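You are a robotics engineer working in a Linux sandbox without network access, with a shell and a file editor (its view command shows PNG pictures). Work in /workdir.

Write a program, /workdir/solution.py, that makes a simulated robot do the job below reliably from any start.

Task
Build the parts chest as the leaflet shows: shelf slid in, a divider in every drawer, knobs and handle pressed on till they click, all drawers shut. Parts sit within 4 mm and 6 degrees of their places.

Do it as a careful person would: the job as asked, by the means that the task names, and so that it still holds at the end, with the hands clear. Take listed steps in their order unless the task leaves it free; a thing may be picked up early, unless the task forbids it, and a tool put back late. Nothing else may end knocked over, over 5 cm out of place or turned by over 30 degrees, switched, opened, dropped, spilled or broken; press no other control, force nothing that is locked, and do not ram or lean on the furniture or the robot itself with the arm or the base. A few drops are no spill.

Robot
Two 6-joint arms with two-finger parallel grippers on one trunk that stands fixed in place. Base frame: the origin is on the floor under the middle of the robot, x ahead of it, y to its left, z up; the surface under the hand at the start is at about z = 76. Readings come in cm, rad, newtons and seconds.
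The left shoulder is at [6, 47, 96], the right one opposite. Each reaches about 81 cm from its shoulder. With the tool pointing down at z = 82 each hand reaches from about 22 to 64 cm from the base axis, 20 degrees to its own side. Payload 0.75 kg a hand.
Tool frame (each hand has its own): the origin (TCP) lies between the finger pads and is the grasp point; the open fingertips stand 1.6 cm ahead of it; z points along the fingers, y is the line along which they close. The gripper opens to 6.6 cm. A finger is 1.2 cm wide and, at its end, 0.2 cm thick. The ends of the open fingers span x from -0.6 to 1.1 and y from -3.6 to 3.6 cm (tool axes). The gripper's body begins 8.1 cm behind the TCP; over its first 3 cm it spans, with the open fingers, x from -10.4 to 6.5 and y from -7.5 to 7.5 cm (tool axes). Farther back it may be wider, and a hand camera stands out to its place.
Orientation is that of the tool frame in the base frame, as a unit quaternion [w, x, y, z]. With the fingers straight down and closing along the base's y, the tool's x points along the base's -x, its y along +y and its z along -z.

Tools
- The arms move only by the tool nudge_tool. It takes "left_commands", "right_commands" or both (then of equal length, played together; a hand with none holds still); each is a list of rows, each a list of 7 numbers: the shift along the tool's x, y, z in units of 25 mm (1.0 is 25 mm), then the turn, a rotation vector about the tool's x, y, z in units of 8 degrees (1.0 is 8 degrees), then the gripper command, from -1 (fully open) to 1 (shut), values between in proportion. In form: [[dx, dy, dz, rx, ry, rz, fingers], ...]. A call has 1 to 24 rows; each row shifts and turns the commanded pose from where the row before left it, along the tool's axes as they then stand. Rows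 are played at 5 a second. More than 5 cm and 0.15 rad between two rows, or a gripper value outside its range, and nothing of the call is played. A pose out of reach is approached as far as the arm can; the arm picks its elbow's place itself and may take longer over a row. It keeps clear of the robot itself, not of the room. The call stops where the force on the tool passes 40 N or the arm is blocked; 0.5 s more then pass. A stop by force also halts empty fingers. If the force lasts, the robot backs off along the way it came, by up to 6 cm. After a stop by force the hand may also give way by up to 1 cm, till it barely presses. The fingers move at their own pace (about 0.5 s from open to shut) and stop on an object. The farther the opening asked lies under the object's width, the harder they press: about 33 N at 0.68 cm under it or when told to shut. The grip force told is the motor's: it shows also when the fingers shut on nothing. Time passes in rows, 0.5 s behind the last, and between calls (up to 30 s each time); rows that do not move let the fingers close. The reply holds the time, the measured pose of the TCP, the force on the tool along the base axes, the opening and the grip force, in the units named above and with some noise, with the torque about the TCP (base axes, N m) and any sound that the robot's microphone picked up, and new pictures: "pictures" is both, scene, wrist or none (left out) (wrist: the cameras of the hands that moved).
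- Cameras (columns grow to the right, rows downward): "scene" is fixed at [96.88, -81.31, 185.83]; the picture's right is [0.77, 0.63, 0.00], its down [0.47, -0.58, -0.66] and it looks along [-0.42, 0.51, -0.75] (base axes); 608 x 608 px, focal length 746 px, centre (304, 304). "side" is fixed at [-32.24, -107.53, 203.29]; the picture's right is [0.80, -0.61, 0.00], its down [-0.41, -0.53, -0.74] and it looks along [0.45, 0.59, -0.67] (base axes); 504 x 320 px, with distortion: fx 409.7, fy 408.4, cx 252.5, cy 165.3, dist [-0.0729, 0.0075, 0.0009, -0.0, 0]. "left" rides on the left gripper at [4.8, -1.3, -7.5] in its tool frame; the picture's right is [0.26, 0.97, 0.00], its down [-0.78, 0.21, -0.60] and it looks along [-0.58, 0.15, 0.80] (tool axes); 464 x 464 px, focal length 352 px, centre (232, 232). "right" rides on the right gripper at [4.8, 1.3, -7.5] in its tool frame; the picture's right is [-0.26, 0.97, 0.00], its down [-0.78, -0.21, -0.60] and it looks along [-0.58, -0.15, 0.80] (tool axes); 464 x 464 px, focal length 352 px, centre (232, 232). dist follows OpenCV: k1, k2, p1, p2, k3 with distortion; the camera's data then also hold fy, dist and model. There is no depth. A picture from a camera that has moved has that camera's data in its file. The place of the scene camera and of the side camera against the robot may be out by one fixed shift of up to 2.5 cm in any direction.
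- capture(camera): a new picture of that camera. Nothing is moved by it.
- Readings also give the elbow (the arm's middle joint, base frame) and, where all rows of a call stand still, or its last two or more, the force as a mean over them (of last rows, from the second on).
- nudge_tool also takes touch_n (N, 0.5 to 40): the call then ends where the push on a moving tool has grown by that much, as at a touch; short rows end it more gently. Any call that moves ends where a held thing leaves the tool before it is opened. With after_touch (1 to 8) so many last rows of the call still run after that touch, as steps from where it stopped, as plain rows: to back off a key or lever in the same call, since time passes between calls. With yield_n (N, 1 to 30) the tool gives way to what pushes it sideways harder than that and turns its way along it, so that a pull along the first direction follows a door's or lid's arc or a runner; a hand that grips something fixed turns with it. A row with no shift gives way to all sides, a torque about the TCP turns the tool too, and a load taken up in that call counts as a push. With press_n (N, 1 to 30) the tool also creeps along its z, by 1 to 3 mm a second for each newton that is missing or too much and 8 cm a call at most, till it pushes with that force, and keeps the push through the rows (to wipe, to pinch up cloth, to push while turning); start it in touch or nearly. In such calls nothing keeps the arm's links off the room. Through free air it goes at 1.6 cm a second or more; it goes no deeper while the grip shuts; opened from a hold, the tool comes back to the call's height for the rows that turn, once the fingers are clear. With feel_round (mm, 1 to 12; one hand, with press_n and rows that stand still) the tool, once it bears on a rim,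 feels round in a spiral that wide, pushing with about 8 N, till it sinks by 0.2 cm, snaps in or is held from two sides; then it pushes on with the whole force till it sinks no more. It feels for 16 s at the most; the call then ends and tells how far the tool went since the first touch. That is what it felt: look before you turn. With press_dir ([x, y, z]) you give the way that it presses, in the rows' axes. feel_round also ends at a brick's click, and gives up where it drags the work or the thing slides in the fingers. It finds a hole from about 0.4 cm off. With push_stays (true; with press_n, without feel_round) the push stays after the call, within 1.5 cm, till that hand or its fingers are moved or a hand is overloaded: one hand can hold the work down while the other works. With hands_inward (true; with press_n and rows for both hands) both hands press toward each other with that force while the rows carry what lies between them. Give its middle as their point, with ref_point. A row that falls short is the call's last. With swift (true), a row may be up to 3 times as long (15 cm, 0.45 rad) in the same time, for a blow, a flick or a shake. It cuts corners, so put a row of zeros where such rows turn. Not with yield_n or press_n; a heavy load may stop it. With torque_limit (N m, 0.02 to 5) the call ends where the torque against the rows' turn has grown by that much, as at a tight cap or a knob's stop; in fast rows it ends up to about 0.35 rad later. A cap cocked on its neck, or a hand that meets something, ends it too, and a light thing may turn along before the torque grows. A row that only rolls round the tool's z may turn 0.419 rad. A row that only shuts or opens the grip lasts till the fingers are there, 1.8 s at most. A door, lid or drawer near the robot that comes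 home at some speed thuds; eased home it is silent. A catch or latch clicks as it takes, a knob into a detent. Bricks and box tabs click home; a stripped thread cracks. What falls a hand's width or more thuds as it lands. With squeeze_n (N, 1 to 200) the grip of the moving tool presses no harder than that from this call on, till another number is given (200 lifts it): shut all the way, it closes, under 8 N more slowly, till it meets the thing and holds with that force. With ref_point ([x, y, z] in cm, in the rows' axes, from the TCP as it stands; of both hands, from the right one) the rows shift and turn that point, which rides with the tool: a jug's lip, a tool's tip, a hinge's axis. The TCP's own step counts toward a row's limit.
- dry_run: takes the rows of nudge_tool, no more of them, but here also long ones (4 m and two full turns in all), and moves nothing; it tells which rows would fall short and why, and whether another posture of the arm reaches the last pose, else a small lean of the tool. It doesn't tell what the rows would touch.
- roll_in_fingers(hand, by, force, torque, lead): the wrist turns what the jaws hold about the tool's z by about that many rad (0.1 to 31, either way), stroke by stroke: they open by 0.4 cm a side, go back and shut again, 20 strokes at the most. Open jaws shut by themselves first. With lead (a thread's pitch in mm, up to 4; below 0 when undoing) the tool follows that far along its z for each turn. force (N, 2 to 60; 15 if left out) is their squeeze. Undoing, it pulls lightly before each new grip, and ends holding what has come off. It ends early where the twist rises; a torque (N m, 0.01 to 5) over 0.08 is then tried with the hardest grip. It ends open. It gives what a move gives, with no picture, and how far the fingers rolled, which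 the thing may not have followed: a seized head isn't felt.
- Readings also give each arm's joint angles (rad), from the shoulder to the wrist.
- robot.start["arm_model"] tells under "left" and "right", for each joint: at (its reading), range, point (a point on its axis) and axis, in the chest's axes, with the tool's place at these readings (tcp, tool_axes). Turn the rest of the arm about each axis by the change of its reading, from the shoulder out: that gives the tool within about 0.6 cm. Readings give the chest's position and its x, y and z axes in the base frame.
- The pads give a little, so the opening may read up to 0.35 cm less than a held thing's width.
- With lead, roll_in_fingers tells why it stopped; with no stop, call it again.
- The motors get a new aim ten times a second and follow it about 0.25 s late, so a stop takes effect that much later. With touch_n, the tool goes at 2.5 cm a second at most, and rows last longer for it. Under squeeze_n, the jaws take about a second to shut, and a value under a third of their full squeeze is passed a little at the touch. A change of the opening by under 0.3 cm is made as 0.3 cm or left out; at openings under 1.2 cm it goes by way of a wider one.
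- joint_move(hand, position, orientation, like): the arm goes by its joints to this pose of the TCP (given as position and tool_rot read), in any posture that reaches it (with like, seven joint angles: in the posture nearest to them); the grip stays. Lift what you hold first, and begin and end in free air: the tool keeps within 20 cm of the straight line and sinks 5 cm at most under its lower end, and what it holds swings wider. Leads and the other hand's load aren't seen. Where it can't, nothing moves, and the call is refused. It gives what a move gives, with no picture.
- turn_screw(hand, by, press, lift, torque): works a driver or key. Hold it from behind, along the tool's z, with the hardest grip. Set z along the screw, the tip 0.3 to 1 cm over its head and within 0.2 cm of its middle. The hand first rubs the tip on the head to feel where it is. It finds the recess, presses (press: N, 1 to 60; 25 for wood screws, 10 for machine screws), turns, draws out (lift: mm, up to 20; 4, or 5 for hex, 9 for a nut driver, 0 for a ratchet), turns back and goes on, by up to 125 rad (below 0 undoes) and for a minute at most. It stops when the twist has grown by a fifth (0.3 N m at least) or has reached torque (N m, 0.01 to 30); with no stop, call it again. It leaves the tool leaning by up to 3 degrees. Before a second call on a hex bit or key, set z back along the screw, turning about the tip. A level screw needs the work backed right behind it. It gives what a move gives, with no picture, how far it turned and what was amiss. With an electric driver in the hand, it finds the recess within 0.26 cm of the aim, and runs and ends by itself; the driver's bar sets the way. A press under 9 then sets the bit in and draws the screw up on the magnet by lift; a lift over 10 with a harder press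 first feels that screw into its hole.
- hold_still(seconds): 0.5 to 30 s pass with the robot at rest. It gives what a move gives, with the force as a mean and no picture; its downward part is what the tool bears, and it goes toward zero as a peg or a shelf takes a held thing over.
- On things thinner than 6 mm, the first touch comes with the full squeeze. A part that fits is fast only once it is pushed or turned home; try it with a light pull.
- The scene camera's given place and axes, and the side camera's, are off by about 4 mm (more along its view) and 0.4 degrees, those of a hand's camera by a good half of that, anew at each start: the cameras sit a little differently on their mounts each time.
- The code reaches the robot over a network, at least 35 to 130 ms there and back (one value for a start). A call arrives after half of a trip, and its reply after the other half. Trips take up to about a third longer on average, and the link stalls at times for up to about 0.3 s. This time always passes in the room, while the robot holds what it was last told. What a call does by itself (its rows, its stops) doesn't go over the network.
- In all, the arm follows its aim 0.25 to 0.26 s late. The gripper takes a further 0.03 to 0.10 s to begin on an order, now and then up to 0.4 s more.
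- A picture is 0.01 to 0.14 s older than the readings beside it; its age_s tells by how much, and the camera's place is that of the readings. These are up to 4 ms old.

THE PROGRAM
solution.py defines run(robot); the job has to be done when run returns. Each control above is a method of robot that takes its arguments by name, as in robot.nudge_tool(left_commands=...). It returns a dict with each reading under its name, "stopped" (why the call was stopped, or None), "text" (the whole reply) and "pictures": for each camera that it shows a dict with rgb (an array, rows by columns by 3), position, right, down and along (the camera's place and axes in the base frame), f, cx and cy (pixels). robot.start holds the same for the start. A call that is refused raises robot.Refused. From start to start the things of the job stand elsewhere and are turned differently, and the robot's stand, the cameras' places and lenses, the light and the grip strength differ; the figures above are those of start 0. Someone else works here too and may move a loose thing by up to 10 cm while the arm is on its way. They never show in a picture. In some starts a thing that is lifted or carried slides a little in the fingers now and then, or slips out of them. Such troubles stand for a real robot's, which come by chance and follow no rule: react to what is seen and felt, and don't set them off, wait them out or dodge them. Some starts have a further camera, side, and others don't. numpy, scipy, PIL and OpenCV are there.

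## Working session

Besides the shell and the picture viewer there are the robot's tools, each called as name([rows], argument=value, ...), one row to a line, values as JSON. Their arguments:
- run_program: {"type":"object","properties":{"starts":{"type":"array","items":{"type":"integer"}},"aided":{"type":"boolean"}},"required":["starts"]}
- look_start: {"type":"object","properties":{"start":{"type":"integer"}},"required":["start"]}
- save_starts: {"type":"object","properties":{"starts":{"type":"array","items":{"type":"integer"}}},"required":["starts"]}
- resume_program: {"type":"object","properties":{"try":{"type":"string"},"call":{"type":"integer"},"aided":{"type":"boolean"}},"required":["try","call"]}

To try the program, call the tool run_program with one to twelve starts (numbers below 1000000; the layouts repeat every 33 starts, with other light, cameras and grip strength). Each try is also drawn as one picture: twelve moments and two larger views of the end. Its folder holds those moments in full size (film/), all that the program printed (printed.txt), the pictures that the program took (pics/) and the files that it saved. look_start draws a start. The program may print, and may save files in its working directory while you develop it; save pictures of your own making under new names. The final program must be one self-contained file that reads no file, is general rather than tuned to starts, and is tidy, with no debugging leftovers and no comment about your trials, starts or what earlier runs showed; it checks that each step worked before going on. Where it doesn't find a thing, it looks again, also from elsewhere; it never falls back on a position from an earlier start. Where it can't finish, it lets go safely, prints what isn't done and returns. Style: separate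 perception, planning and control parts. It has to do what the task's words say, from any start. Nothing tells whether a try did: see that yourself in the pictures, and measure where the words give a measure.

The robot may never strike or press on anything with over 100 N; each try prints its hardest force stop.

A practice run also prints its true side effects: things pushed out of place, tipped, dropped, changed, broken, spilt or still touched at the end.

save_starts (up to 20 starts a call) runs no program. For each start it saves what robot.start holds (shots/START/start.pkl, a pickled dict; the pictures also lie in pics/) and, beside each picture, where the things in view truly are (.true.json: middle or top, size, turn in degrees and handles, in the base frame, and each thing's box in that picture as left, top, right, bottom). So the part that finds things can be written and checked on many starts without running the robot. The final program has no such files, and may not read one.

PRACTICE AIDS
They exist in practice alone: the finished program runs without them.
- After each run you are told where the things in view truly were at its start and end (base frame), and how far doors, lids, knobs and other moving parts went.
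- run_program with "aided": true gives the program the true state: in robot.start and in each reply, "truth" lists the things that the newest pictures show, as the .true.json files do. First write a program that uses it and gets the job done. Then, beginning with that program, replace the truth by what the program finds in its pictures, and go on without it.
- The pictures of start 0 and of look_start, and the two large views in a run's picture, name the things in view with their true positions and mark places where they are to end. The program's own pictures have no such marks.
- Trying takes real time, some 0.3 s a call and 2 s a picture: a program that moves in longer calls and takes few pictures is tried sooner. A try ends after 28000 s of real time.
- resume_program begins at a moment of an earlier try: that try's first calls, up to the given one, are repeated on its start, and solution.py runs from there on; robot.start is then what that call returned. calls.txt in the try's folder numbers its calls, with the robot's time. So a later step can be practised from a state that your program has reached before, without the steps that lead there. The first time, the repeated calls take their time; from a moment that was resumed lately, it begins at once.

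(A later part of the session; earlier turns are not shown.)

```bash
cd /workdir/dev; cat src/70*
```

```text
# ---------------------------------------------------------------------------
# Control: looking for things, taking them and putting them down
# ---------------------------------------------------------------------------

# TCP x, distance to the hand's own side, z; then yaw, pitch and lean toward the middle, in degrees
TOUR = [((36, 3, 101), (5, 0, 0)), ((44, 8, 101), (55, 5, 0)), ((50, 12, 98), (-70, -10, 22)),
        ((50, 12, 102), (35, 14, 0)), ((33, 18, 102), (10, -16, 0)), ((51, 22, 103), (25, 0, 0)),
        ((45, 30, 94), (120, -12, -25)), ((33, 33, 102), (10, -18, 0)), ((43, 42, 103), (15, 10, 0)),
        ((42, 60, 99), (85, -8, -12)), ((35, 54, 102), (0, -10, 6)), ((43, 40, 95), (-80, -5, 12))]
PARKED = ((30, 38, 104), (15, 0, 0))
MOST_SLIDE = 1.3


class Moved(Failure):
    """A thing is found to stand otherwise than the plan supposed."""


def stop_pose(hand, stop):
    (x, y, z), (yaw, pitch, lean) = stop
    sign = hand.arm.sign
    return pose((x, sign * y, z), tool_axes(-sign * yaw * DEG, pitch * DEG, -sign * lean * DEG))


class Worker:
    """The robot with what it knows of the bench."""

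    def __init__(self, rig):
        self.rig, self.world = rig, World()
        self.right, self.left = self.hands = rig.hands["right"], rig.hands["left"]

    @property
    def held(self):
        return [hand.held for hand in self.hands if hand.held]

    @property
    def free_hands(self):
        return [hand for hand in self.hands if not hand.held]

    @property
    def free_arms(self):
        return [hand.arm for hand in self.free_hands]

    def other(self, hand):
        return self.left if hand is self.right else self.right

    def relief(self, *without):
        return Relief(self.world, *self.held, *without)

    def go(self, hand, goal, opening=None, **options):
        """Moves a hand through free air, clear of the things and of the other hand, and opens it on the way."""
        rising, crossing, landing = plan_path(hand.arm, self.relief(), self.other(hand).body, hand.tool, goal,
                                              [hand.opening] + [opening] * bool(opening), hand.held, hand.hold)
        hand.refuge = None
        if rising:
            hand.follow(rising)
        if opening:
            hand.set_opening(opening)
        if landing:
            hand.follow(crossing)
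            hand.steer(crossing[-1][-1], 0.3, 1, turn=2 * DEG)
        reply = hand.follow(landing or crossing, **options)
        hand.refuge = goal
        return reply

    def park(self, hand):
        if distance(hand.tool, stop_pose(hand, PARKED)) > 5:
            self.go(hand, stop_pose(hand, PARKED))

    def travel(self, hand, goal, opening=None, **options):
        if not self.other(hand).held:
            self.park(self.other(hand))
        return self.go(hand, goal, opening, **options)

    def travel_and_look(self, hand, goal, opening=None):
        return self.rig.views(self.travel(hand, goal, opening, rest=1, pictures="wrist"))[0]

    def tour(self):
        """Pictures of the bench from high above it, taken by the hands that are free."""
        views = []
        for hand in self.free_hands:
            hand.set_opening(FULL_OPENING)
            hand.refuge = None
        for stops in zip(TOUR, TOUR[6:] + TOUR[:6]):
            paths = {hand: [swing(hand.arm, hand.tool, stop_pose(hand, stop))]
                     for hand, stop in zip(self.hands, stops) if not hand.held}
            views += self.rig.views(self.rig.follow(paths, rest=2, pictures="wrist"))
        keep("tour", views)
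        return views

    def peeks(self, places):
        """Pictures of some places on the bench from low down, from each hand that can get them."""
        views, sights = [], np.c_[places, np.full(len(places), TABLE_Z + KNOB_RADIUS)]
        for hand in self.free_hands:
            with contextlib.suppress(NoWay):
                parked = body_balls(self.other(hand).arm, stop_pose(self.other(hand), PARKED), FULL_OPENING)
                goal = plan_watch(hand.arm, self.relief(), Solids(self.world.placed()),
                                  [self.other(hand).body if self.other(hand).held else parked], sights, [-Z])
                views.append(self.travel_and_look(hand, goal))
        keep("peek", views)
        return views

    def survey(self):
        """Takes stock of the bench; where parts are lacking it looks again from elsewhere."""
        world, views = self.world, self.tour()
        if world.edge is None:
            gap, count = calibrate({hand.side: hand.arm for hand in self.hands}, views)
            log("calibration", gap, count)
            if gap > 0.25 or count < 100:
                raise Failure("the hands' pictures of the bench do not agree")
            for hand in self.hands:
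                hand.arm.bench_colour = bench_colour([view for view in views if view.arm is hand.arm])
        take_stock(world, views, self.held)
        places = [thing.frame[None, :2, 3] for thing in world.lost] + [world.blind[::20]] * bool(len(world.blind))
        more = [view for spot in places for view in self.peeks(spot)]
        if more:
            take_stock(world, views + more, self.held)
        for hand in self.free_hands:
            self.park(hand)

    def blockers(self, view, *without):
        """What may hide things in a picture, but for the fingers of the hand that took it."""
        return ([entry for entry in self.world.placed(*without) if entry[0] in (CASE, DRAWER, SHELF, DIVIDER, KNOB)]
                + [(hand_shape(round(hand.opening, 1)), hand.tool) for hand in self.hands if hand.arm is not view.arm])

    def measure(self, thing, view):
        """The frame of a thing on the bench as one camera sees it; what is known of its place follows."""
        frame = fit_standing(thing, view, self.blockers(view, thing))
        if frame is None:
            self.world.lose(thing)
            raise Failure(f"the {thing.shape.name} is not where it was")
        thing.frame = frame if thing.askew or thing.shape is SHELF else along_bench(thing.frame, frame)
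        return frame

    def measure_hold(self, hand, view):
        """Finds the thing between the fingers anew, and tells whether it shows there.

        The case only swivels, and rights itself as it is set down.
        """
        thing = hand.held
        if thing.shape is CASE:
            return True
        frame = fit_held(thing, view.tool @ hand.hold, view, self.blockers(view, thing))
        if frame is not None:
            thing.frame, hand.hold = frame, inverse(view.tool) @ frame
        return frame is not None

    def check_hold(self, hand, view):
        """A drawer that has slid to the very fingertips has to be put down and taken again."""
        seen = self.measure_hold(hand, view)
        if hand.held.shape is DRAWER and not (seen and distance(inverse(hand.hold), hand.grip.pose) < MOST_SLIDE):
            raise Failure("the drawer has slid in the fingers")

    def close_on(self, hand, thing, grip):
        hand.grip, planned = grip, thing.frame
        over = clearing_height(thing, grip)
        view = self.travel_and_look(hand, hovering(planned @ grip.approach, over + 1.7), grip.opening)
        for last in (False, True):
            seen = self.measure(thing, view)
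            change = difference(planned, seen)
            if np.linalg.norm(change[:3]) > 1.2 or np.linalg.norm(change[3:]) > 12 * DEG:
                hand.move(hand.refuge)
                hand.grip = None
                raise Moved(f"the {thing.shape.name} has moved")
            goal = seen @ grip.approach
            hand.steer(hovering(goal, over), 0.15, 3)
            view = None if last else hand.look()
        hand.steer(goal, 0.15, 3, step=1.0)
        log("at grip", dd(goal, hand.tool))
        hand.open_to(0)
        log("closed", hand.opening)
        if not hand.feels_thing():
            raise Failure(f"the fingers missed the {thing.shape.name}")
        off = difference(inverse(hand.tool) @ seen, inverse(grip.approach))
        hand.held, hand.hold = thing, nudged(inverse(grip.pose), -off * (1, 0, 1, 0, 1, 0))

    def take(self, hand, thing, grip):
        log("TAKE", thing.shape.name, hand.side, grip.tips, grip.yaw, grip.pitch, grip.lean, desc(thing.frame))
        self.close_on(hand, thing, grip)
        for shelf in thing.parts(SHELF):
            shelf.home, shelf.shaken = False, shelf.shaken or shelf.home
        before, after = (apply(frame, thing.underside)[:, 2].min() for frame in (thing.frame, hand.tool @ hand.hold))
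        hand.refuge = hand.origin = hand.arm.within_reach(shifted(hand.tool, Z * (1.9 + max(0.0, before - after))))
        hand.steer(hand.origin, 0.4, 3, step=1.0, turn=2.5 * DEG)
        self.check_hold(hand, hand.look())

    def put(self, hand, frame):
        thing = hand.held
        log("PUT", thing.shape.name, desc(frame))
        above = hand.arm.within_reach(shifted(setting_down(frame[None], hand.hold, hand.grip.opening)[0], Z * 1.6))
        self.measure_hold(hand, self.travel_and_look(hand, above))
        goal = setting_down(frame[None], hand.hold, hand.grip.opening)[0]
        hand.move(shifted(goal, Z * 0.4), 1.0)
        hand.bear([shifted(goal, -Z * (0.5 if thing.shape is CASE else 0.1))], 0.5)
        thing.frame = along_bench(frame, hand.tool @ hand.hold)
        hand.refuge = hand.arm.within_reach(hovering(hand.tool, clearing_height(thing, hand.grip) + 1.7))
        hand.release()
        self.measure(thing, hand.move_and_look(hand.refuge))

    def put_down(self, hand, worth=None):
        self.put(hand, plan_put(hand.arm, self.world, hand.held, hand.hold, hand.grip.opening, worth))

    def carry(self, thing, arm, grip, spot):
        self.take(self.rig.hands[arm.side], thing, grip)
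        self.put(self.rig.hands[arm.side], spot)
        thing.setbacks = min(thing.setbacks, 1)

    def make_room(self, thing, plan, *spared):
        """Moves a neighbour that hinders a plan for a thing."""
        others = [other for other in self.world.things if movable(other) and other not in (thing, *spared, *self.held)]
        other, worth = plan_room(self.free_arms, self.world, thing, others, plan)
        log("MAKE ROOM for", thing.shape.name, other.shape.name)
        self.shift(other, worth, thing, *spared)

    def make_room_at(self, thing, worth):
        """Moves a neighbour for whose sake nothing can be done with a thing where it stands."""
        def plan(world):
            if worth(Relief(world, thing), thing.frame[None])[0] == np.inf:
                raise NoWay(f"no room at the {thing.shape.name}")
        self.make_room(thing, plan)

    def shift(self, thing, worth, *spared):
        """Moves a thing, in as many moves as that takes, to a place where worth is low."""
        def plan(world):
            return plan_move(self.free_arms, world, thing, worth)

        for _ in range(12):
            try:
                move = plan(self.world)
            except NoWay:
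                if len(spared) > 1:
                    raise
                self.make_room(thing, plan, *spared)
                continue
            if move is None:
                return
            clearing = thing.shape is CASE and plan_clearing(self.free_arms, self.world, thing, move[2])
            if clearing:
                log("MAKE WAY", clearing[0].shape.name)
                self.shift(*clearing, thing)
                continue
            with contextlib.suppress(Moved):
                self.carry(thing, *move)
        raise Failure(f"the {thing.shape.name} does not get where it is needed")

    def best_way(self, thing, ways):
        """The hand and the grip of the best of the ways (arm, grip, cost of going on) to take a thing."""
        costs = way_costs(ways, self.relief(thing), thing.frame[None])[0]
        if costs.min() == np.inf:
            raise NoWay(f"no way to take the {thing.shape.name}")
        arm, grip, _ = ways[costs.argmin()]
        return self.rig.hands[arm.side], grip

    def fetch(self, thing, ways):
        """Takes a thing in one of the ways, after moving it if need be; returns the hand."""
        if not ways:
            raise NoWay(f"no way to fit the {thing.shape.name}")
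        for _ in range(3):
            self.shift(thing, functools.partial(readiness, ways))
            hand, grip = self.best_way(thing, ways)
            with contextlib.suppress(Moved):
                self.take(hand, thing, grip)
                return hand
        raise Failure(f"the {thing.shape.name} keeps moving")

    def press(self, hands, way, point, forces, twist=0.0):
        """Pushes harder and harder until it clicks, and tells if it did. A second hand backs the work.

        If that does not do it, a twist under the load may free a pin that binds.
        """
        clicks = self.rig.clicks

        def push(force):
            reply = self.rig.play({hand: hand.rows_to_push(sign * force * way, point) for hand, sign in zip(hands, (1, -1))})
            log("PUSH", force, hands[0].tool[:3, 3], hands[0].force, extras(reply))
            return reply["stopped"]

        for force in forces:
            if push(force) or self.rig.clicks > clicks:
                break
        else:
            if twist:
                self.rig.play({hands[0]: hands[0].rows_to_twist(twist * way, point)})
                log("PUSH twist", self.rig.clicks > clicks)
        push(0)
        return self.rig.clicks > clicks

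    def back_out(self, hand):
        """Brings a hand into free air after a failure; if it has no thing any more, that is lost."""
        if hand.grip:
            hand.arm.setbacks[hand.grip] += 1
            if hand.held and not hand.feels_thing():
                hand.held.frame = hand.tool @ hand.hold
                self.world.lose(hand.held)
            if hand.held not in self.world.things:
                hand.release()
        hand.push = np.zeros(6)
        with contextlib.suppress(Failure):
            hand.move(hand.arm.within_reach(shifted(hand.tool, 2 * Z)) if hand.refuge is None else hand.refuge)

    def regroup(self):
        """Frees the hands and looks the bench over. A divider would not stand, so it stays in the hand."""
        for hand in self.hands:
            self.back_out(hand)
        for hand in self.hands:
            if hand.held and hand.held.shape is DIVIDER:
                self.travel(hand, hand.arm.within_reach(shifted(hand.origin, 2.5 * Z)))
            elif hand.held:
                self.put_down(hand)
        for hand in self.free_hands:
            self.withdraw(hand)
        self.survey()

    def withdraw(self, hand):
        """Parks a hand, by way of a place straight above if no path is found."""
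        try:
            self.park(hand)
        except NoWay:
            hand.move(hand.arm.within_reach(shifted(hand.tool, 6 * Z)))
            self.park(hand)

    def let_go(self):
        """Puts down whatever the hands hold and takes them out of the way."""
        for hand in self.hands:
            with contextlib.suppress(Failure):
                self.back_out(hand)
                if hand.held:
                    self.put_down(hand)
            with contextlib.suppress(Failure):
                if hand.held:
                    self.rig.play({hand: hand.rows_along([straight(hand.tool, shifted(hand.tool, -12 * Z), 0.5)])}, touch_n=6)
                    hand.release()
                self.withdraw(hand)
```

```bash
cd /workdir/dev; cat src/50* src/52* src/55*
```

```text
# ---------------------------------------------------------------------------
# Planning: what is in the way
# ---------------------------------------------------------------------------


class Relief:
    """The height of all that stands on the bench, on a grid. A standing handle topples easily and gets more room."""

    CELL, CORNER, SIZE = 0.2, np.array([26.0, -80.0]), (310, 780)

    def __init__(self, world, *without):
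        self.edge, self.things = world.edge, [thing for thing in world.things if thing not in without]
        self.heights = np.maximum(self.patches(world.clutter, 60, 15), self.patches(world.blind, 2 * KNOB_RADIUS, 3))
        slabs = []
        for shape, frame in world.placed(*without):
            boxes = zip(shape.centres, shape.halves)
            if shape is LEAFLET:
                boxes = [((4, 0, z), (4, 21, 1)) for z in range(1, 31, 2)]
            elif shape is DRAWER:
                boxes = [(shape.middle, shape.high - shape.middle)]
            elif shape is HANDLE and frame[2, 2] > 0.5:
                boxes = [(shape.middle, shape.high - shape.middle + (1.0, 1.0, 0.3))]
            for centre, half in boxes:
                corners = apply(frame, centre + half * np.array(list(itertools.product((-1, 1), repeat=3))))
                slabs.append((corners[:, 2].max() - TABLE_Z, corners[:, :2]))
        standing = np.zeros_like(self.heights)
        for height, outline in sorted(slabs, key=lambda slab: slab[0]):
            cells = np.round((outline - self.CORNER) / self.CELL * 16).astype(np.int32)
            cv2.fillConvexPoly(standing, cv2.convexHull(cells), float(height), shift=4)
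        self.heights = np.maximum(self.heights, standing)
        self.widened = {}

    def patches(self, places, height, size):
        heights = np.zeros(self.SIZE[::-1], np.float32)
        heights[tuple(self.cells(places)[::-1])] = height
        return cv2.dilate(heights, np.ones((size, size), np.uint8))

    def cells(self, points):
        return [np.clip((points[..., axis] - self.CORNER[axis]) / self.CELL + 0.5, 0, self.SIZE[axis] - 1)
                .astype(np.int32) for axis in (0, 1)]

    def under(self, points, reach):
        """The greatest height within a level distance of each point."""
        radius = round(reach / self.CELL)
        if radius not in self.widened:
            disc = cv2.getStructuringElement(cv2.MORPH_ELLIPSE, (2 * radius + 1,) * 2)
            self.widened[radius] = cv2.dilate(self.heights, disc)
        columns, rows = self.cells(points)
        return self.widened[radius][rows, columns]

    def rise(self, frames, points, margin, radius=0.0, floor=0.0, droop=0.0):
        """How far each frame has to be raised for balls round these of its points to keep a margin from the things.

        Above things they keep droop more; from the bare bench they need only keep the distance floor.
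        """
        points = apply_each(frames, points)
        heights = self.under(points, margin + radius)
        return TABLE_Z + radius + np.max(np.where(heights > 0, heights + margin + droop, floor) - points[..., 2], axis=1)

    def hand_rise(self, tools, opening, margin, floor=0.0):
        return np.maximum(self.rise(tools, finger_points(round(opening, 1)), margin, floor=floor),
                          self.rise(tools, BALLS, 0.3 + margin, BALL_RADIUS, 0.5))

    def clears(self, frames, points, margin, floor=0.0):
        return self.rise(frames, points, margin, floor=floor) <= 0

    def clears_hand(self, tools, opening, margin, floor=0.0):
        return self.hand_rise(tools, opening, margin, floor) <= 0

    def crowding(self, tools, opening):
        """A cost for the hand's nearness to things, infinite where it would touch them."""
        costs = np.where(self.clears_hand(tools, opening, 0.0), 4.0, np.inf)
        for margin, cost in ((0.4, 1.2), (1.0, 0.0)):
            fits = np.flatnonzero(costs < np.inf)
            costs[fits[self.clears_hand(tools[fits], opening, margin)]] = cost
        return costs
# ---------------------------------------------------------------------------
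# Planning: the ways to hold each part
# ---------------------------------------------------------------------------


class Grip:
    """The tool's pose in a part's frame, given by the fingertips' place and angles in degrees.

    The hand may lean at the approach; the part then rights itself in the fingers.
    They close to the width, or to at most the slack more.
    """

    def __init__(self, tips, yaw, pitch, width, opening, cost=0.0, lean=0.0, slack=0.0, resting=np.eye(4)):
        self.pose, self.approach = (inverse(resting) @ pose(tips, tool_axes(yaw * DEG, pitch * DEG, angle * DEG))
                                    @ pose(-FINGERTIP) for angle in (0, lean))
        self.tips, self.yaw, self.pitch, self.lean = np.array(tips, float), yaw, pitch, lean
        self.width, self.slack, self.opening, self.cost = width, slack, opening, cost

    def price(self, arm):
        return self.cost + 1.5 * arm.setbacks[self]


def lowest_tips(pitch, gap):
    """The height of the fingertips' middle when their lower corner is a gap above a surface."""
    return gap + 0.5 * abs(math.sin(pitch * DEG))


CASE_GRIPS = [Grip((0, y, CASE_TOP + lowest_tips(pitch, 0.05)), yaw, pitch, 1.4, 3.2,
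                   pitch / 25 + abs(math.cos(yaw * DEG)))
              for y in (-SOCKET_Y, SOCKET_Y) for yaw in np.add.outer((0, 180), (0, 45, 67.5, 90, 112.5, 135)).flat
              for pitch in (0, 20, 35)]

SHELF_GRIPS = [Grip((x * math.cos(yaw * DEG), y, SHELF_PLATE + lowest_tips(pitch, 0.15 + abs(lean) / 60)), yaw, pitch,
                    0.12, 2.0, abs(lean) / 2.5 + abs(x) / 5 + 2 * (pitch > 45), lean, abs(lean) / 35)
               for y in (-RIB_Y, RIB_Y) for yaw in (0, 180) for lean in (0, -8, 8, -16, 16, -24, 24, -31, 31)
               for x, pitch in ((0, 0), (0, 20), (0, 40), (-2.7, 25), (-2.7, 40), (-2.7, 50))
               if abs(lean) < 20 or pitch < 30]

DIVIDER_GRIPS = [Grip((0, 0, DIVIDER_TOP - 1.1), yaw, pitch, 0.16, 1.8, pitch / 20)
                 for yaw in (90, -90) for pitch in (0, 15, 30)]

DRAWER_GRIPS = [Grip((x * math.cos(yaw * DEG), 0, z), yaw, pitch, 5.1, 6.2, abs(x) / 5 + (z > 2) * 2 + (pitch < 0))
                for yaw in (0, 180) for z in (1.4, 2.4)
                for x, pitch in ((2.3, -20), (2.3, 0), (0, 0), (0.5, 20), (1, 40), (-2.6, 25), (-2.6, 42))]

# To slide a drawer in, the camera has to look toward the case
SLIDING_GRIPS = [grip for grip in DRAWER_GRIPS if grip.yaw == 0]

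WALL_GRIPS = [Grip((x, math.sin(yaw * DEG), DRAWER_TOP - 1.1), yaw, pitch, 0.12, 2.0, 7)
              for x in (-4.1, 4.1) for yaw in (-90, 90) for pitch in (0, 25, 45)]
TUMBLED_GRIPS = [Grip(Z * (outline.high[2] - 1.8), yaw, pitch, 2 * outline.high[1], 2 * outline.high[1] + 1.1, 2,
                      resting=frame) for frame, outline in TUMBLES for yaw in (0, 180) for pitch in (0, 20)]


def knob_grip(yaw, pitch, opening, cost, gap=0.2, slack=0.0):
    middle = -X * (1.1 - 0.65 * abs(math.sin(yaw * DEG)))
    ahead = 0.4 * math.sin(pitch * DEG) * rot_z(yaw * DEG)[:, 0]
    return Grip(middle + ahead + Z * (lowest_tips(pitch, gap) - KNOB_RADIUS), yaw, pitch, 1.6, opening, cost, slack=slack)


KNOB_GRIPS = [knob_grip(yaw, pitch, opening, (pitch < 0) + (opening < 3))
              for yaw in (0, 180) for pitch in (-20, 0, 22, 40) for opening in (3.2, 2.4)]
ROUGH_KNOB_GRIPS = ([knob_grip(yaw, pitch, 3.4, 3 + pitch / 20 + 2 * (yaw % 90 == 60), slack=0.9)
                     for yaw in range(0, 360, 30) if yaw % 180 for pitch in (0, 25, 40, 49)]
                    + [knob_grip(yaw, 49, 3.2, 3) for yaw in (0, 180)]
                    + [knob_grip(yaw, pitch, 1.9, 6, gap=0.5) for yaw in (0, 180) for pitch in (0, 20)])

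LEG_GRIPS = [Grip((BAR_Z - 0.95 + 0.35 * math.sin(pitch * DEG), y, lowest_tips(pitch, 0.05)), yaw,
                  pitch * math.cos(yaw * DEG), 0.95, 2.0, (25 - pitch) / 10, resting=HANDLE_LYING)
             for y in (-SOCKET_Y, SOCKET_Y) for yaw in (0, 180) for pitch in (15, 25)]
LYING_GRIPS = ([Grip((0, y, lowest_tips(pitch, 0.05)), yaw, pitch, 0.93, 2.4, abs(y) / 2 + pitch / 20, resting=HANDLE_LYING)
                for y in (-1.8, 0, 1.8) for yaw in (-90, 90) for pitch in (0, 20, 40)]
               + [Grip((BAR_Z - 0.95 + 0.35 * math.sin(pitch * DEG) * math.cos(yaw * DEG), y, lowest_tips(pitch, 0.05)),
                       yaw, pitch, 0.95, 2.0, 2 + pitch / 20, slack=0.2, resting=HANDLE_LYING)
                  for y in (-SOCKET_Y, SOCKET_Y) for yaw in (0, 180) for pitch in (0, 20, 40)])
BAR_GRIPS = [Grip((0, 0, BAR_Z - 0.9), yaw, pitch, 0.93, 2.6, abs(pitch) / 20)
             for yaw in (-90, 90) for pitch in (-15, 0, 15, 30)]

GRIPS = {CASE: CASE_GRIPS, SHELF: SHELF_GRIPS, DIVIDER: DIVIDER_GRIPS, DRAWER: DRAWER_GRIPS,
         KNOB: KNOB_GRIPS + ROUGH_KNOB_GRIPS, HANDLE: LEG_GRIPS + LYING_GRIPS + BAR_GRIPS}
STANCES = {KNOB: [pose(Z * KNOB_RADIUS)], HANDLE: [HANDLE_LYING, HANDLE_STANDING]}

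# Where the shut fingertips bear on a part to push it home
PUSHES = {SHELF: [Grip((-4.7, y, -0.4), 0, pitch, 0, 0, abs(pitch - 36) / 10) for y in (-RIB_Y, RIB_Y) for pitch in (36, 45)],
          DRAWER: [Grip((-DRAWER_END - KNOB_LENGTH - 0.4, 0, 1.5), 0, pitch, 0, 0, abs(pitch - 36) / 10)
                   for pitch in (36, 45)],
          DIVIDER: [Grip(Z * DIVIDER_TOP, yaw, pitch, 0, 0, pitch / 10) for yaw in (0, 180) for pitch in (0, 15)],
          HANDLE: [Grip(Z * BAR_Z - WIRE_RADIUS * tool_axes(yaw * DEG, pitch * DEG)[:, 2], yaw, pitch, 0, 0,
                        abs(pitch) / 8 + abs(lean) / 15, lean)
                   for yaw in (0, 180) for pitch in (-10, 0, 10, 20) for lean in (0, -20, 20, -35, 35)]}


def grips_for(thing):
    """A drawer can also be taken by an end wall that has no knob."""
    walls = [grip for grip in WALL_GRIPS if thing.shape is DRAWER and (grip.tips[0] > 0 or not thing.parts(KNOB))]
    return GRIPS[thing.shape] + walls + TUMBLED_GRIPS * thing.askew
# ---------------------------------------------------------------------------
# Planning: routes by which parts get from grip to grip
# ---------------------------------------------------------------------------

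HOVER = 3.5
MOVE_PRICE = 8.0


class NoWay(Failure):
    """Planning finds no way."""


def movable(thing):
    return thing.shape in PARTS and thing.shape is not DIVIDER and not thing.parts(DRAWER)


def hovering(tools, height=HOVER):
    """The poses from which the hand goes down to these."""
    return shifted(tools, height * (0.5 * Z - 0.5 * tools[..., :3, 2]))


def clearing_height(thing, grip):
    """The height of hovering at which the fingertips are just above the thing that they are to take."""
    return 3.8 if thing.shape is DRAWER and grip.width > 1 else 1.9


def pose_costs(arm, relief, tools, opening):
    """What it costs a hand to come down to each pose."""
    costs = arm.strain(tools)
    reached = np.flatnonzero(costs < np.inf)
    above = hovering(tools[reached])
    costs[reached] = np.maximum(costs[reached], arm.strain(above)) + relief.crowding(tools[reached], opening)
    costs[reached[~relief.clears_hand(above, opening, 0.4)]] = np.inf
    return costs


def putting_costs(arm, relief, tools, opening):
    """A thing is not put down where a hand could only just take it again, and rather where it can come straight down."""
    costs = pose_costs(arm, relief, tools, opening)
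    good = np.flatnonzero(costs < 7)
    costs[costs >= 7] = np.inf
    costs[good] += np.minimum(arm.strain(shifted(tools[good], 7 * Z)) / 4, 3)
    return costs


def grip_costs(arm, relief, frames, grips):
    """A table of costs, with a row for each frame of the part and a column for each grip."""
    return np.stack([pose_costs(arm, relief, frames @ grip.approach, grip.opening) + grip.price(arm)
                     for grip in grips], 1)


def way_costs(ways, relief, frames):
    """For each frame of a part, the costs of the ways (arm, grip, cost of going on) to take it."""
    return np.stack([pose_costs(arm, relief, frames @ grip.approach, grip.opening) + grip.price(arm) + onward
                     for arm, grip, onward in ways], 1)


def readiness(ways, relief, frames):
    return way_costs(ways, relief, frames).min(1)


def away_from(places, reach):
    def worth(relief, frames):
        gaps = np.min([np.linalg.norm(frames[:, :2, 3] - place[:2, 3], axis=1) for place in places], axis=0)
        return np.where(gaps > reach, 0.0, np.inf)
    return worth


def before_case(case, points):
    """Which points lie in the space before the case's front, where parts are slid in."""
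    local = apply(inverse(case), points)
    return (local[..., 0] < 0) & (local[..., 0] > -21) & (np.abs(local[..., 1]) < 12.5)


def stances(thing):
    """The ways in which a thing can rest, the one nearest to its present attitude first."""
    tumbled = [frame for frame, _ in TUMBLES if thing.askew and frame[2, :3] @ thing.frame[2, :3] > 0.9]
    return sorted(STANCES.get(thing.shape, [np.eye(4)]) + tumbled, key=lambda frame: -frame[2, :3] @ thing.frame[2, :3])


def free_spots(world, relief, thing, postures, step=2.0):
    """Frames at which a thing can rest in some stances on the bare bench, and a cost for tight, far or hindering ones."""
    places = np.stack(np.meshgrid(np.arange(world.edge + 3, 68, step), np.arange(-62, 62, step)), -1).reshape(-1, 2)
    places = np.c_[places, np.zeros(len(places))]
    places = places[relief.under(places, 1.0) == 0]
    frames = np.vstack([shifted(np.tile(flat_pose(0, 0, yaw * DEG) @ stance, (len(places), 1, 1)), places)
                        for stance in postures for yaw in range(0, 360, 15 if thing.shape is CASE else 30)])
    points = apply_each(frames, thing.underside)
    free = (points[..., 0].min(1) > world.edge + 1.0) & (relief.under(points, 0.8).max(1) == 0)
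    frames, points = frames[free], points[free]
    costs = (2.5 * (relief.under(points, 2.0).max(1) > 0) + 1.0 * (points[..., 0].min(1) < world.edge + 3)
             + np.linalg.norm(frames[:, :3, 3] - thing.frame[:3, 3], axis=1) / 12)
    for case in world.all(CASE):
        if case is not thing:
            costs += 4.0 * before_case(case.frame, points).any(1)
    return frames, costs


def fragility(worth, relief, frames):
    """How much dearer it is to go on from each frame, whose worth is finite, if the thing comes to stand a little off it."""
    costs = []
    for x, y, yaw in ((0, 0, 0), (1, 1, 1), (1, -1, -1), (-1, 1, -1), (-1, -1, 1)):
        off = shifted(frames, (0.3 * x, 0.3 * y, 0))
        off[:, :3, :3] = rot_z(1.5 * yaw * DEG) @ frames[:, :3, :3]
        costs.append(worth(relief, off))
    return np.max(costs, axis=0) - costs[0]


def case_touches(cases, points, margins):
    """Which frames of the case come within their margins of some of the points."""
    local = (points - cases[:, None, :3, 3]) @ cases[:, :3, :3]
    return np.all(np.abs(local) < CASE.high + np.reshape(margins, (-1, 1)), axis=2).any(1)


def passed_over(case, spots, things):
    """Which of the things the case would pass over on its straight way to a spot: a row for each spot."""
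    twists = [difference(case.frame, spot) for spot in spots]
    frames = np.array([nudged(case.frame, share * twist) for twist in twists for share in np.arange(1, 12) / 12])
    return np.stack([case_touches(frames, apply(thing.frame, thing.underside), 0.9).reshape(len(spots), -1).any(1)
                     for thing in things], 1)


def crossing_costs(case, spots, things):
    """The case has little to hold it by, so it is kept low: parts are cleared from its way, and the rest shunned."""
    passed = passed_over(case, spots, things)
    fixed = passed[:, [not movable(thing) for thing in things]].sum(1)
    return np.where(fixed < 2, MOVE_PRICE * (passed.sum(1) + 1.5 * fixed), np.inf)


def wrist_turns(arm, start, ends):
    """A cost for each of the ends at which the hand only gets from a start by turning the long way round."""
    return 2 * MOVE_PRICE * ramp(np.nan_to_num(np.abs(arm.solve(ends)[:, 5] - arm.solve(start)[5])), 2.8, 4.5)


def plan_move(arms, world, thing, worth):
    """The first move (arm, grip, spot) of the cheapest route to a good place, or None to leave the thing be.

    worth gives the cost of going on from each of an array of frames, among the things of a relief.
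    """
    relief = Relief(world, thing)
    unlucky = MOVE_PRICE * max(0, thing.setbacks - 2)
    staying = worth(relief, thing.frame[None])[0] + unlucky
    if staying < MOVE_PRICE:
        return None
    holds = [(arm, grip) for arm in arms for grip in grips_for(thing)]
    taking = np.array([grip_costs(arm, relief, thing.frame[None], [grip])[0, 0] for arm, grip in holds])
    spots, spot_costs = free_spots(world, relief, thing, stances(thing)[:1 + thing.askew])
    near = np.linalg.norm(spots[:, :2, 3] - thing.frame[:2, 3], axis=1) < 4
    to_go = direct = worth(relief, spots) + spot_costs + MOVE_PRICE + unlucky * near

    def costs_at(chosen, wanted):
        table = np.full((len(spots), len(holds)), np.inf)
        for index in np.flatnonzero(wanted):
            arm, grip = holds[index]
            table[chosen, index] = putting_costs(arm, relief, spots[chosen] @ grip.pose, grip.opening) + grip.price(arm)
        return table

    totals = taking + costs_at(to_go < np.inf, taking < np.inf) + to_go[:, None]
    if min(staying, np.min(totals, initial=np.inf)) > 2.5 * MOVE_PRICE and taking.min() < np.inf:
        costs = costs_at(slice(None), (taking < np.inf) | [grip.cost < 3 or thing.askew for _, grip in holds])
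        for _ in range(3):
            onward = np.min(costs + to_go[:, None], axis=0, initial=np.inf)
            to_go = np.minimum(to_go, np.min(costs + onward, axis=1) + spot_costs + MOVE_PRICE)
        totals = taking + costs + to_go[:, None]
    least = np.min(totals, axis=1, initial=np.inf)
    if np.any(least < staying):
        final = to_go[least.argmin()] == direct[least.argmin()]
        rivals = np.flatnonzero((to_go == direct) & (least < staying) if final else least < least.min() + MOVE_PRICE)
        rivals = rivals[np.argsort(least[rivals])[:400 if thing.shape is CASE else 150]]
        spots, totals = spots[rivals], totals[rivals]
        if final:
            totals += np.minimum(fragility(worth, relief, spots), np.inf if thing.shape is CASE else 3 * MOVE_PRICE)[:, None]
        if thing.shape is CASE:
            totals += crossing_costs(thing, spots, relief.things)[:, None]
            totals += np.stack([wrist_turns(arm, thing.frame @ grip.pose, spots @ grip.pose) for arm, grip in holds], 1)
        spot, hold = np.unravel_index(totals.argmin(), totals.shape)
        log("plan", thing.shape.name, round(staying, 1), round(least.min(), 1), round(totals.min(), 1), final, len(rivals))
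        if totals[spot, hold] < staying:
            return (*holds[hold], spots[spot])
    if staying == np.inf:
        raise NoWay(f"no way to bring the {thing.shape.name} where it is needed")
    return None


def taking_cost(arms, world, thing):
    relief = Relief(world, thing)
    return min(grip_costs(arm, relief, thing.frame[None], grips_for(thing)).min() for arm in arms)


def reaching_points(arms, relief, thing, most=12):
    """For each of the best ways to take a thing, the points that the hand fills as it comes down, and their radii."""
    ways = [(arm, grip, 0.0) for arm in arms for grip in grips_for(thing)]
    costs = way_costs(ways, relief, thing.frame[None])[0]
    tools = [(thing.frame @ ways[index][1].approach, ways[index][1].opening)
             for index in np.argsort(costs) if costs[index] < np.inf]
    return [body_balls(None, tool, opening) for tool, opening in tools[:most] + tools[most::4]]


def in_the_way(cases, reaches, margin):
    """Which frames of the case leave none of these ways to take a thing."""
    blocked = np.ones(len(cases), bool)
    for centres, radii in reaches:
        blocked[blocked] = case_touches(cases[blocked], centres, margin + radii)
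    return blocked


def plan_room(arms, world, thing, others, plan):
    """One of some others that hinders a plan for a thing, and the worth of the places that it might go to.

    They are thought away, first singly and then more and more, until the plan works; those that
    are hemmed in themselves come late, and the case last.
    """
    cases = [other for other in others if other.shape is CASE]
    others = sorted(set(others) - set(cases), key=lambda other: distance(other.frame, thing.frame))
    handy = [other for other in others if taking_cost(arms, world, other) < np.inf]
    others = handy + [other for other in others if other not in handy]
    heaps = [others[:count + 1] for count in range(len(others))]
    trial = copy.copy(world)
    for gone in [[other] for other in handy] + heaps + [heap + [case] for case in cases for heap in ([], others)]:
        trial.things = [kept for kept in world.things if kept not in gone]
        with contextlib.suppress(NoWay):
            move, other = plan(trial), gone[-1]
            reaches = reaching_points(arms, Relief(trial, thing), thing) if other.shape is CASE else []
            if reaches and in_the_way(other.frame[None], reaches, 0.7)[0]:
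                return other, lambda relief, frames: np.where(in_the_way(frames, reaches, 2.0), np.inf, 0.0)
            return other, away_from([thing.frame, other.frame] + ([move[2]] if move else []), 5 + thing.radius + other.radius)
    raise NoWay(f"no way to bring the {thing.shape.name} where it is needed")


def plan_clearing(arms, world, case, spot):
    """A part that lies in the case's way to a spot and can be moved, and the worth of places for it; or None."""
    parts = [thing for thing in world.things if movable(thing) and thing is not case]
    for part in itertools.compress(parts, passed_over(case, [spot], parts)[0] if parts else ()):
        worth = away_from(np.linspace(case.frame, spot, 5), 1.5 + case.radius + part.radius)
        with contextlib.suppress(NoWay):
            if plan_move(arms, world, part, worth):
                return part, worth
    return None


def setting_down(frames, hold, opening):
    """Tool poses at which a held thing rests at these frames, or as near as the bench lets the fingers go."""
    tools = frames @ inverse(hold)
    lowest = apply_each(tools, finger_points(round(opening, 1)))[..., 2].min(1)
    return shifted(tools, np.maximum(TABLE_Z + 0.03 - lowest, 0)[:, None] * Z)


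def plan_put(arm, world, thing, hold, opening, worth):
    """The best spot at which a hand can put down what it holds."""
    relief = Relief(world, thing)
    spots, costs = free_spots(world, relief, thing, stances(thing))
    putting = pose_costs(arm, relief, setting_down(spots, hold, opening), opening)
    costs += putting + 3 * MOVE_PRICE * (putting > 7) + MOVE_PRICE * thing.askew * (spots[:, 2, 2] < UPRIGHT)
    good = np.flatnonzero(costs < np.inf)
    if not len(good):
        raise NoWay(f"no room to put down the {thing.shape.name}")
    if worth:
        costs[good] += np.minimum(worth(relief, spots[good]), 3 * MOVE_PRICE)
    return spots[costs.argmin()]
```

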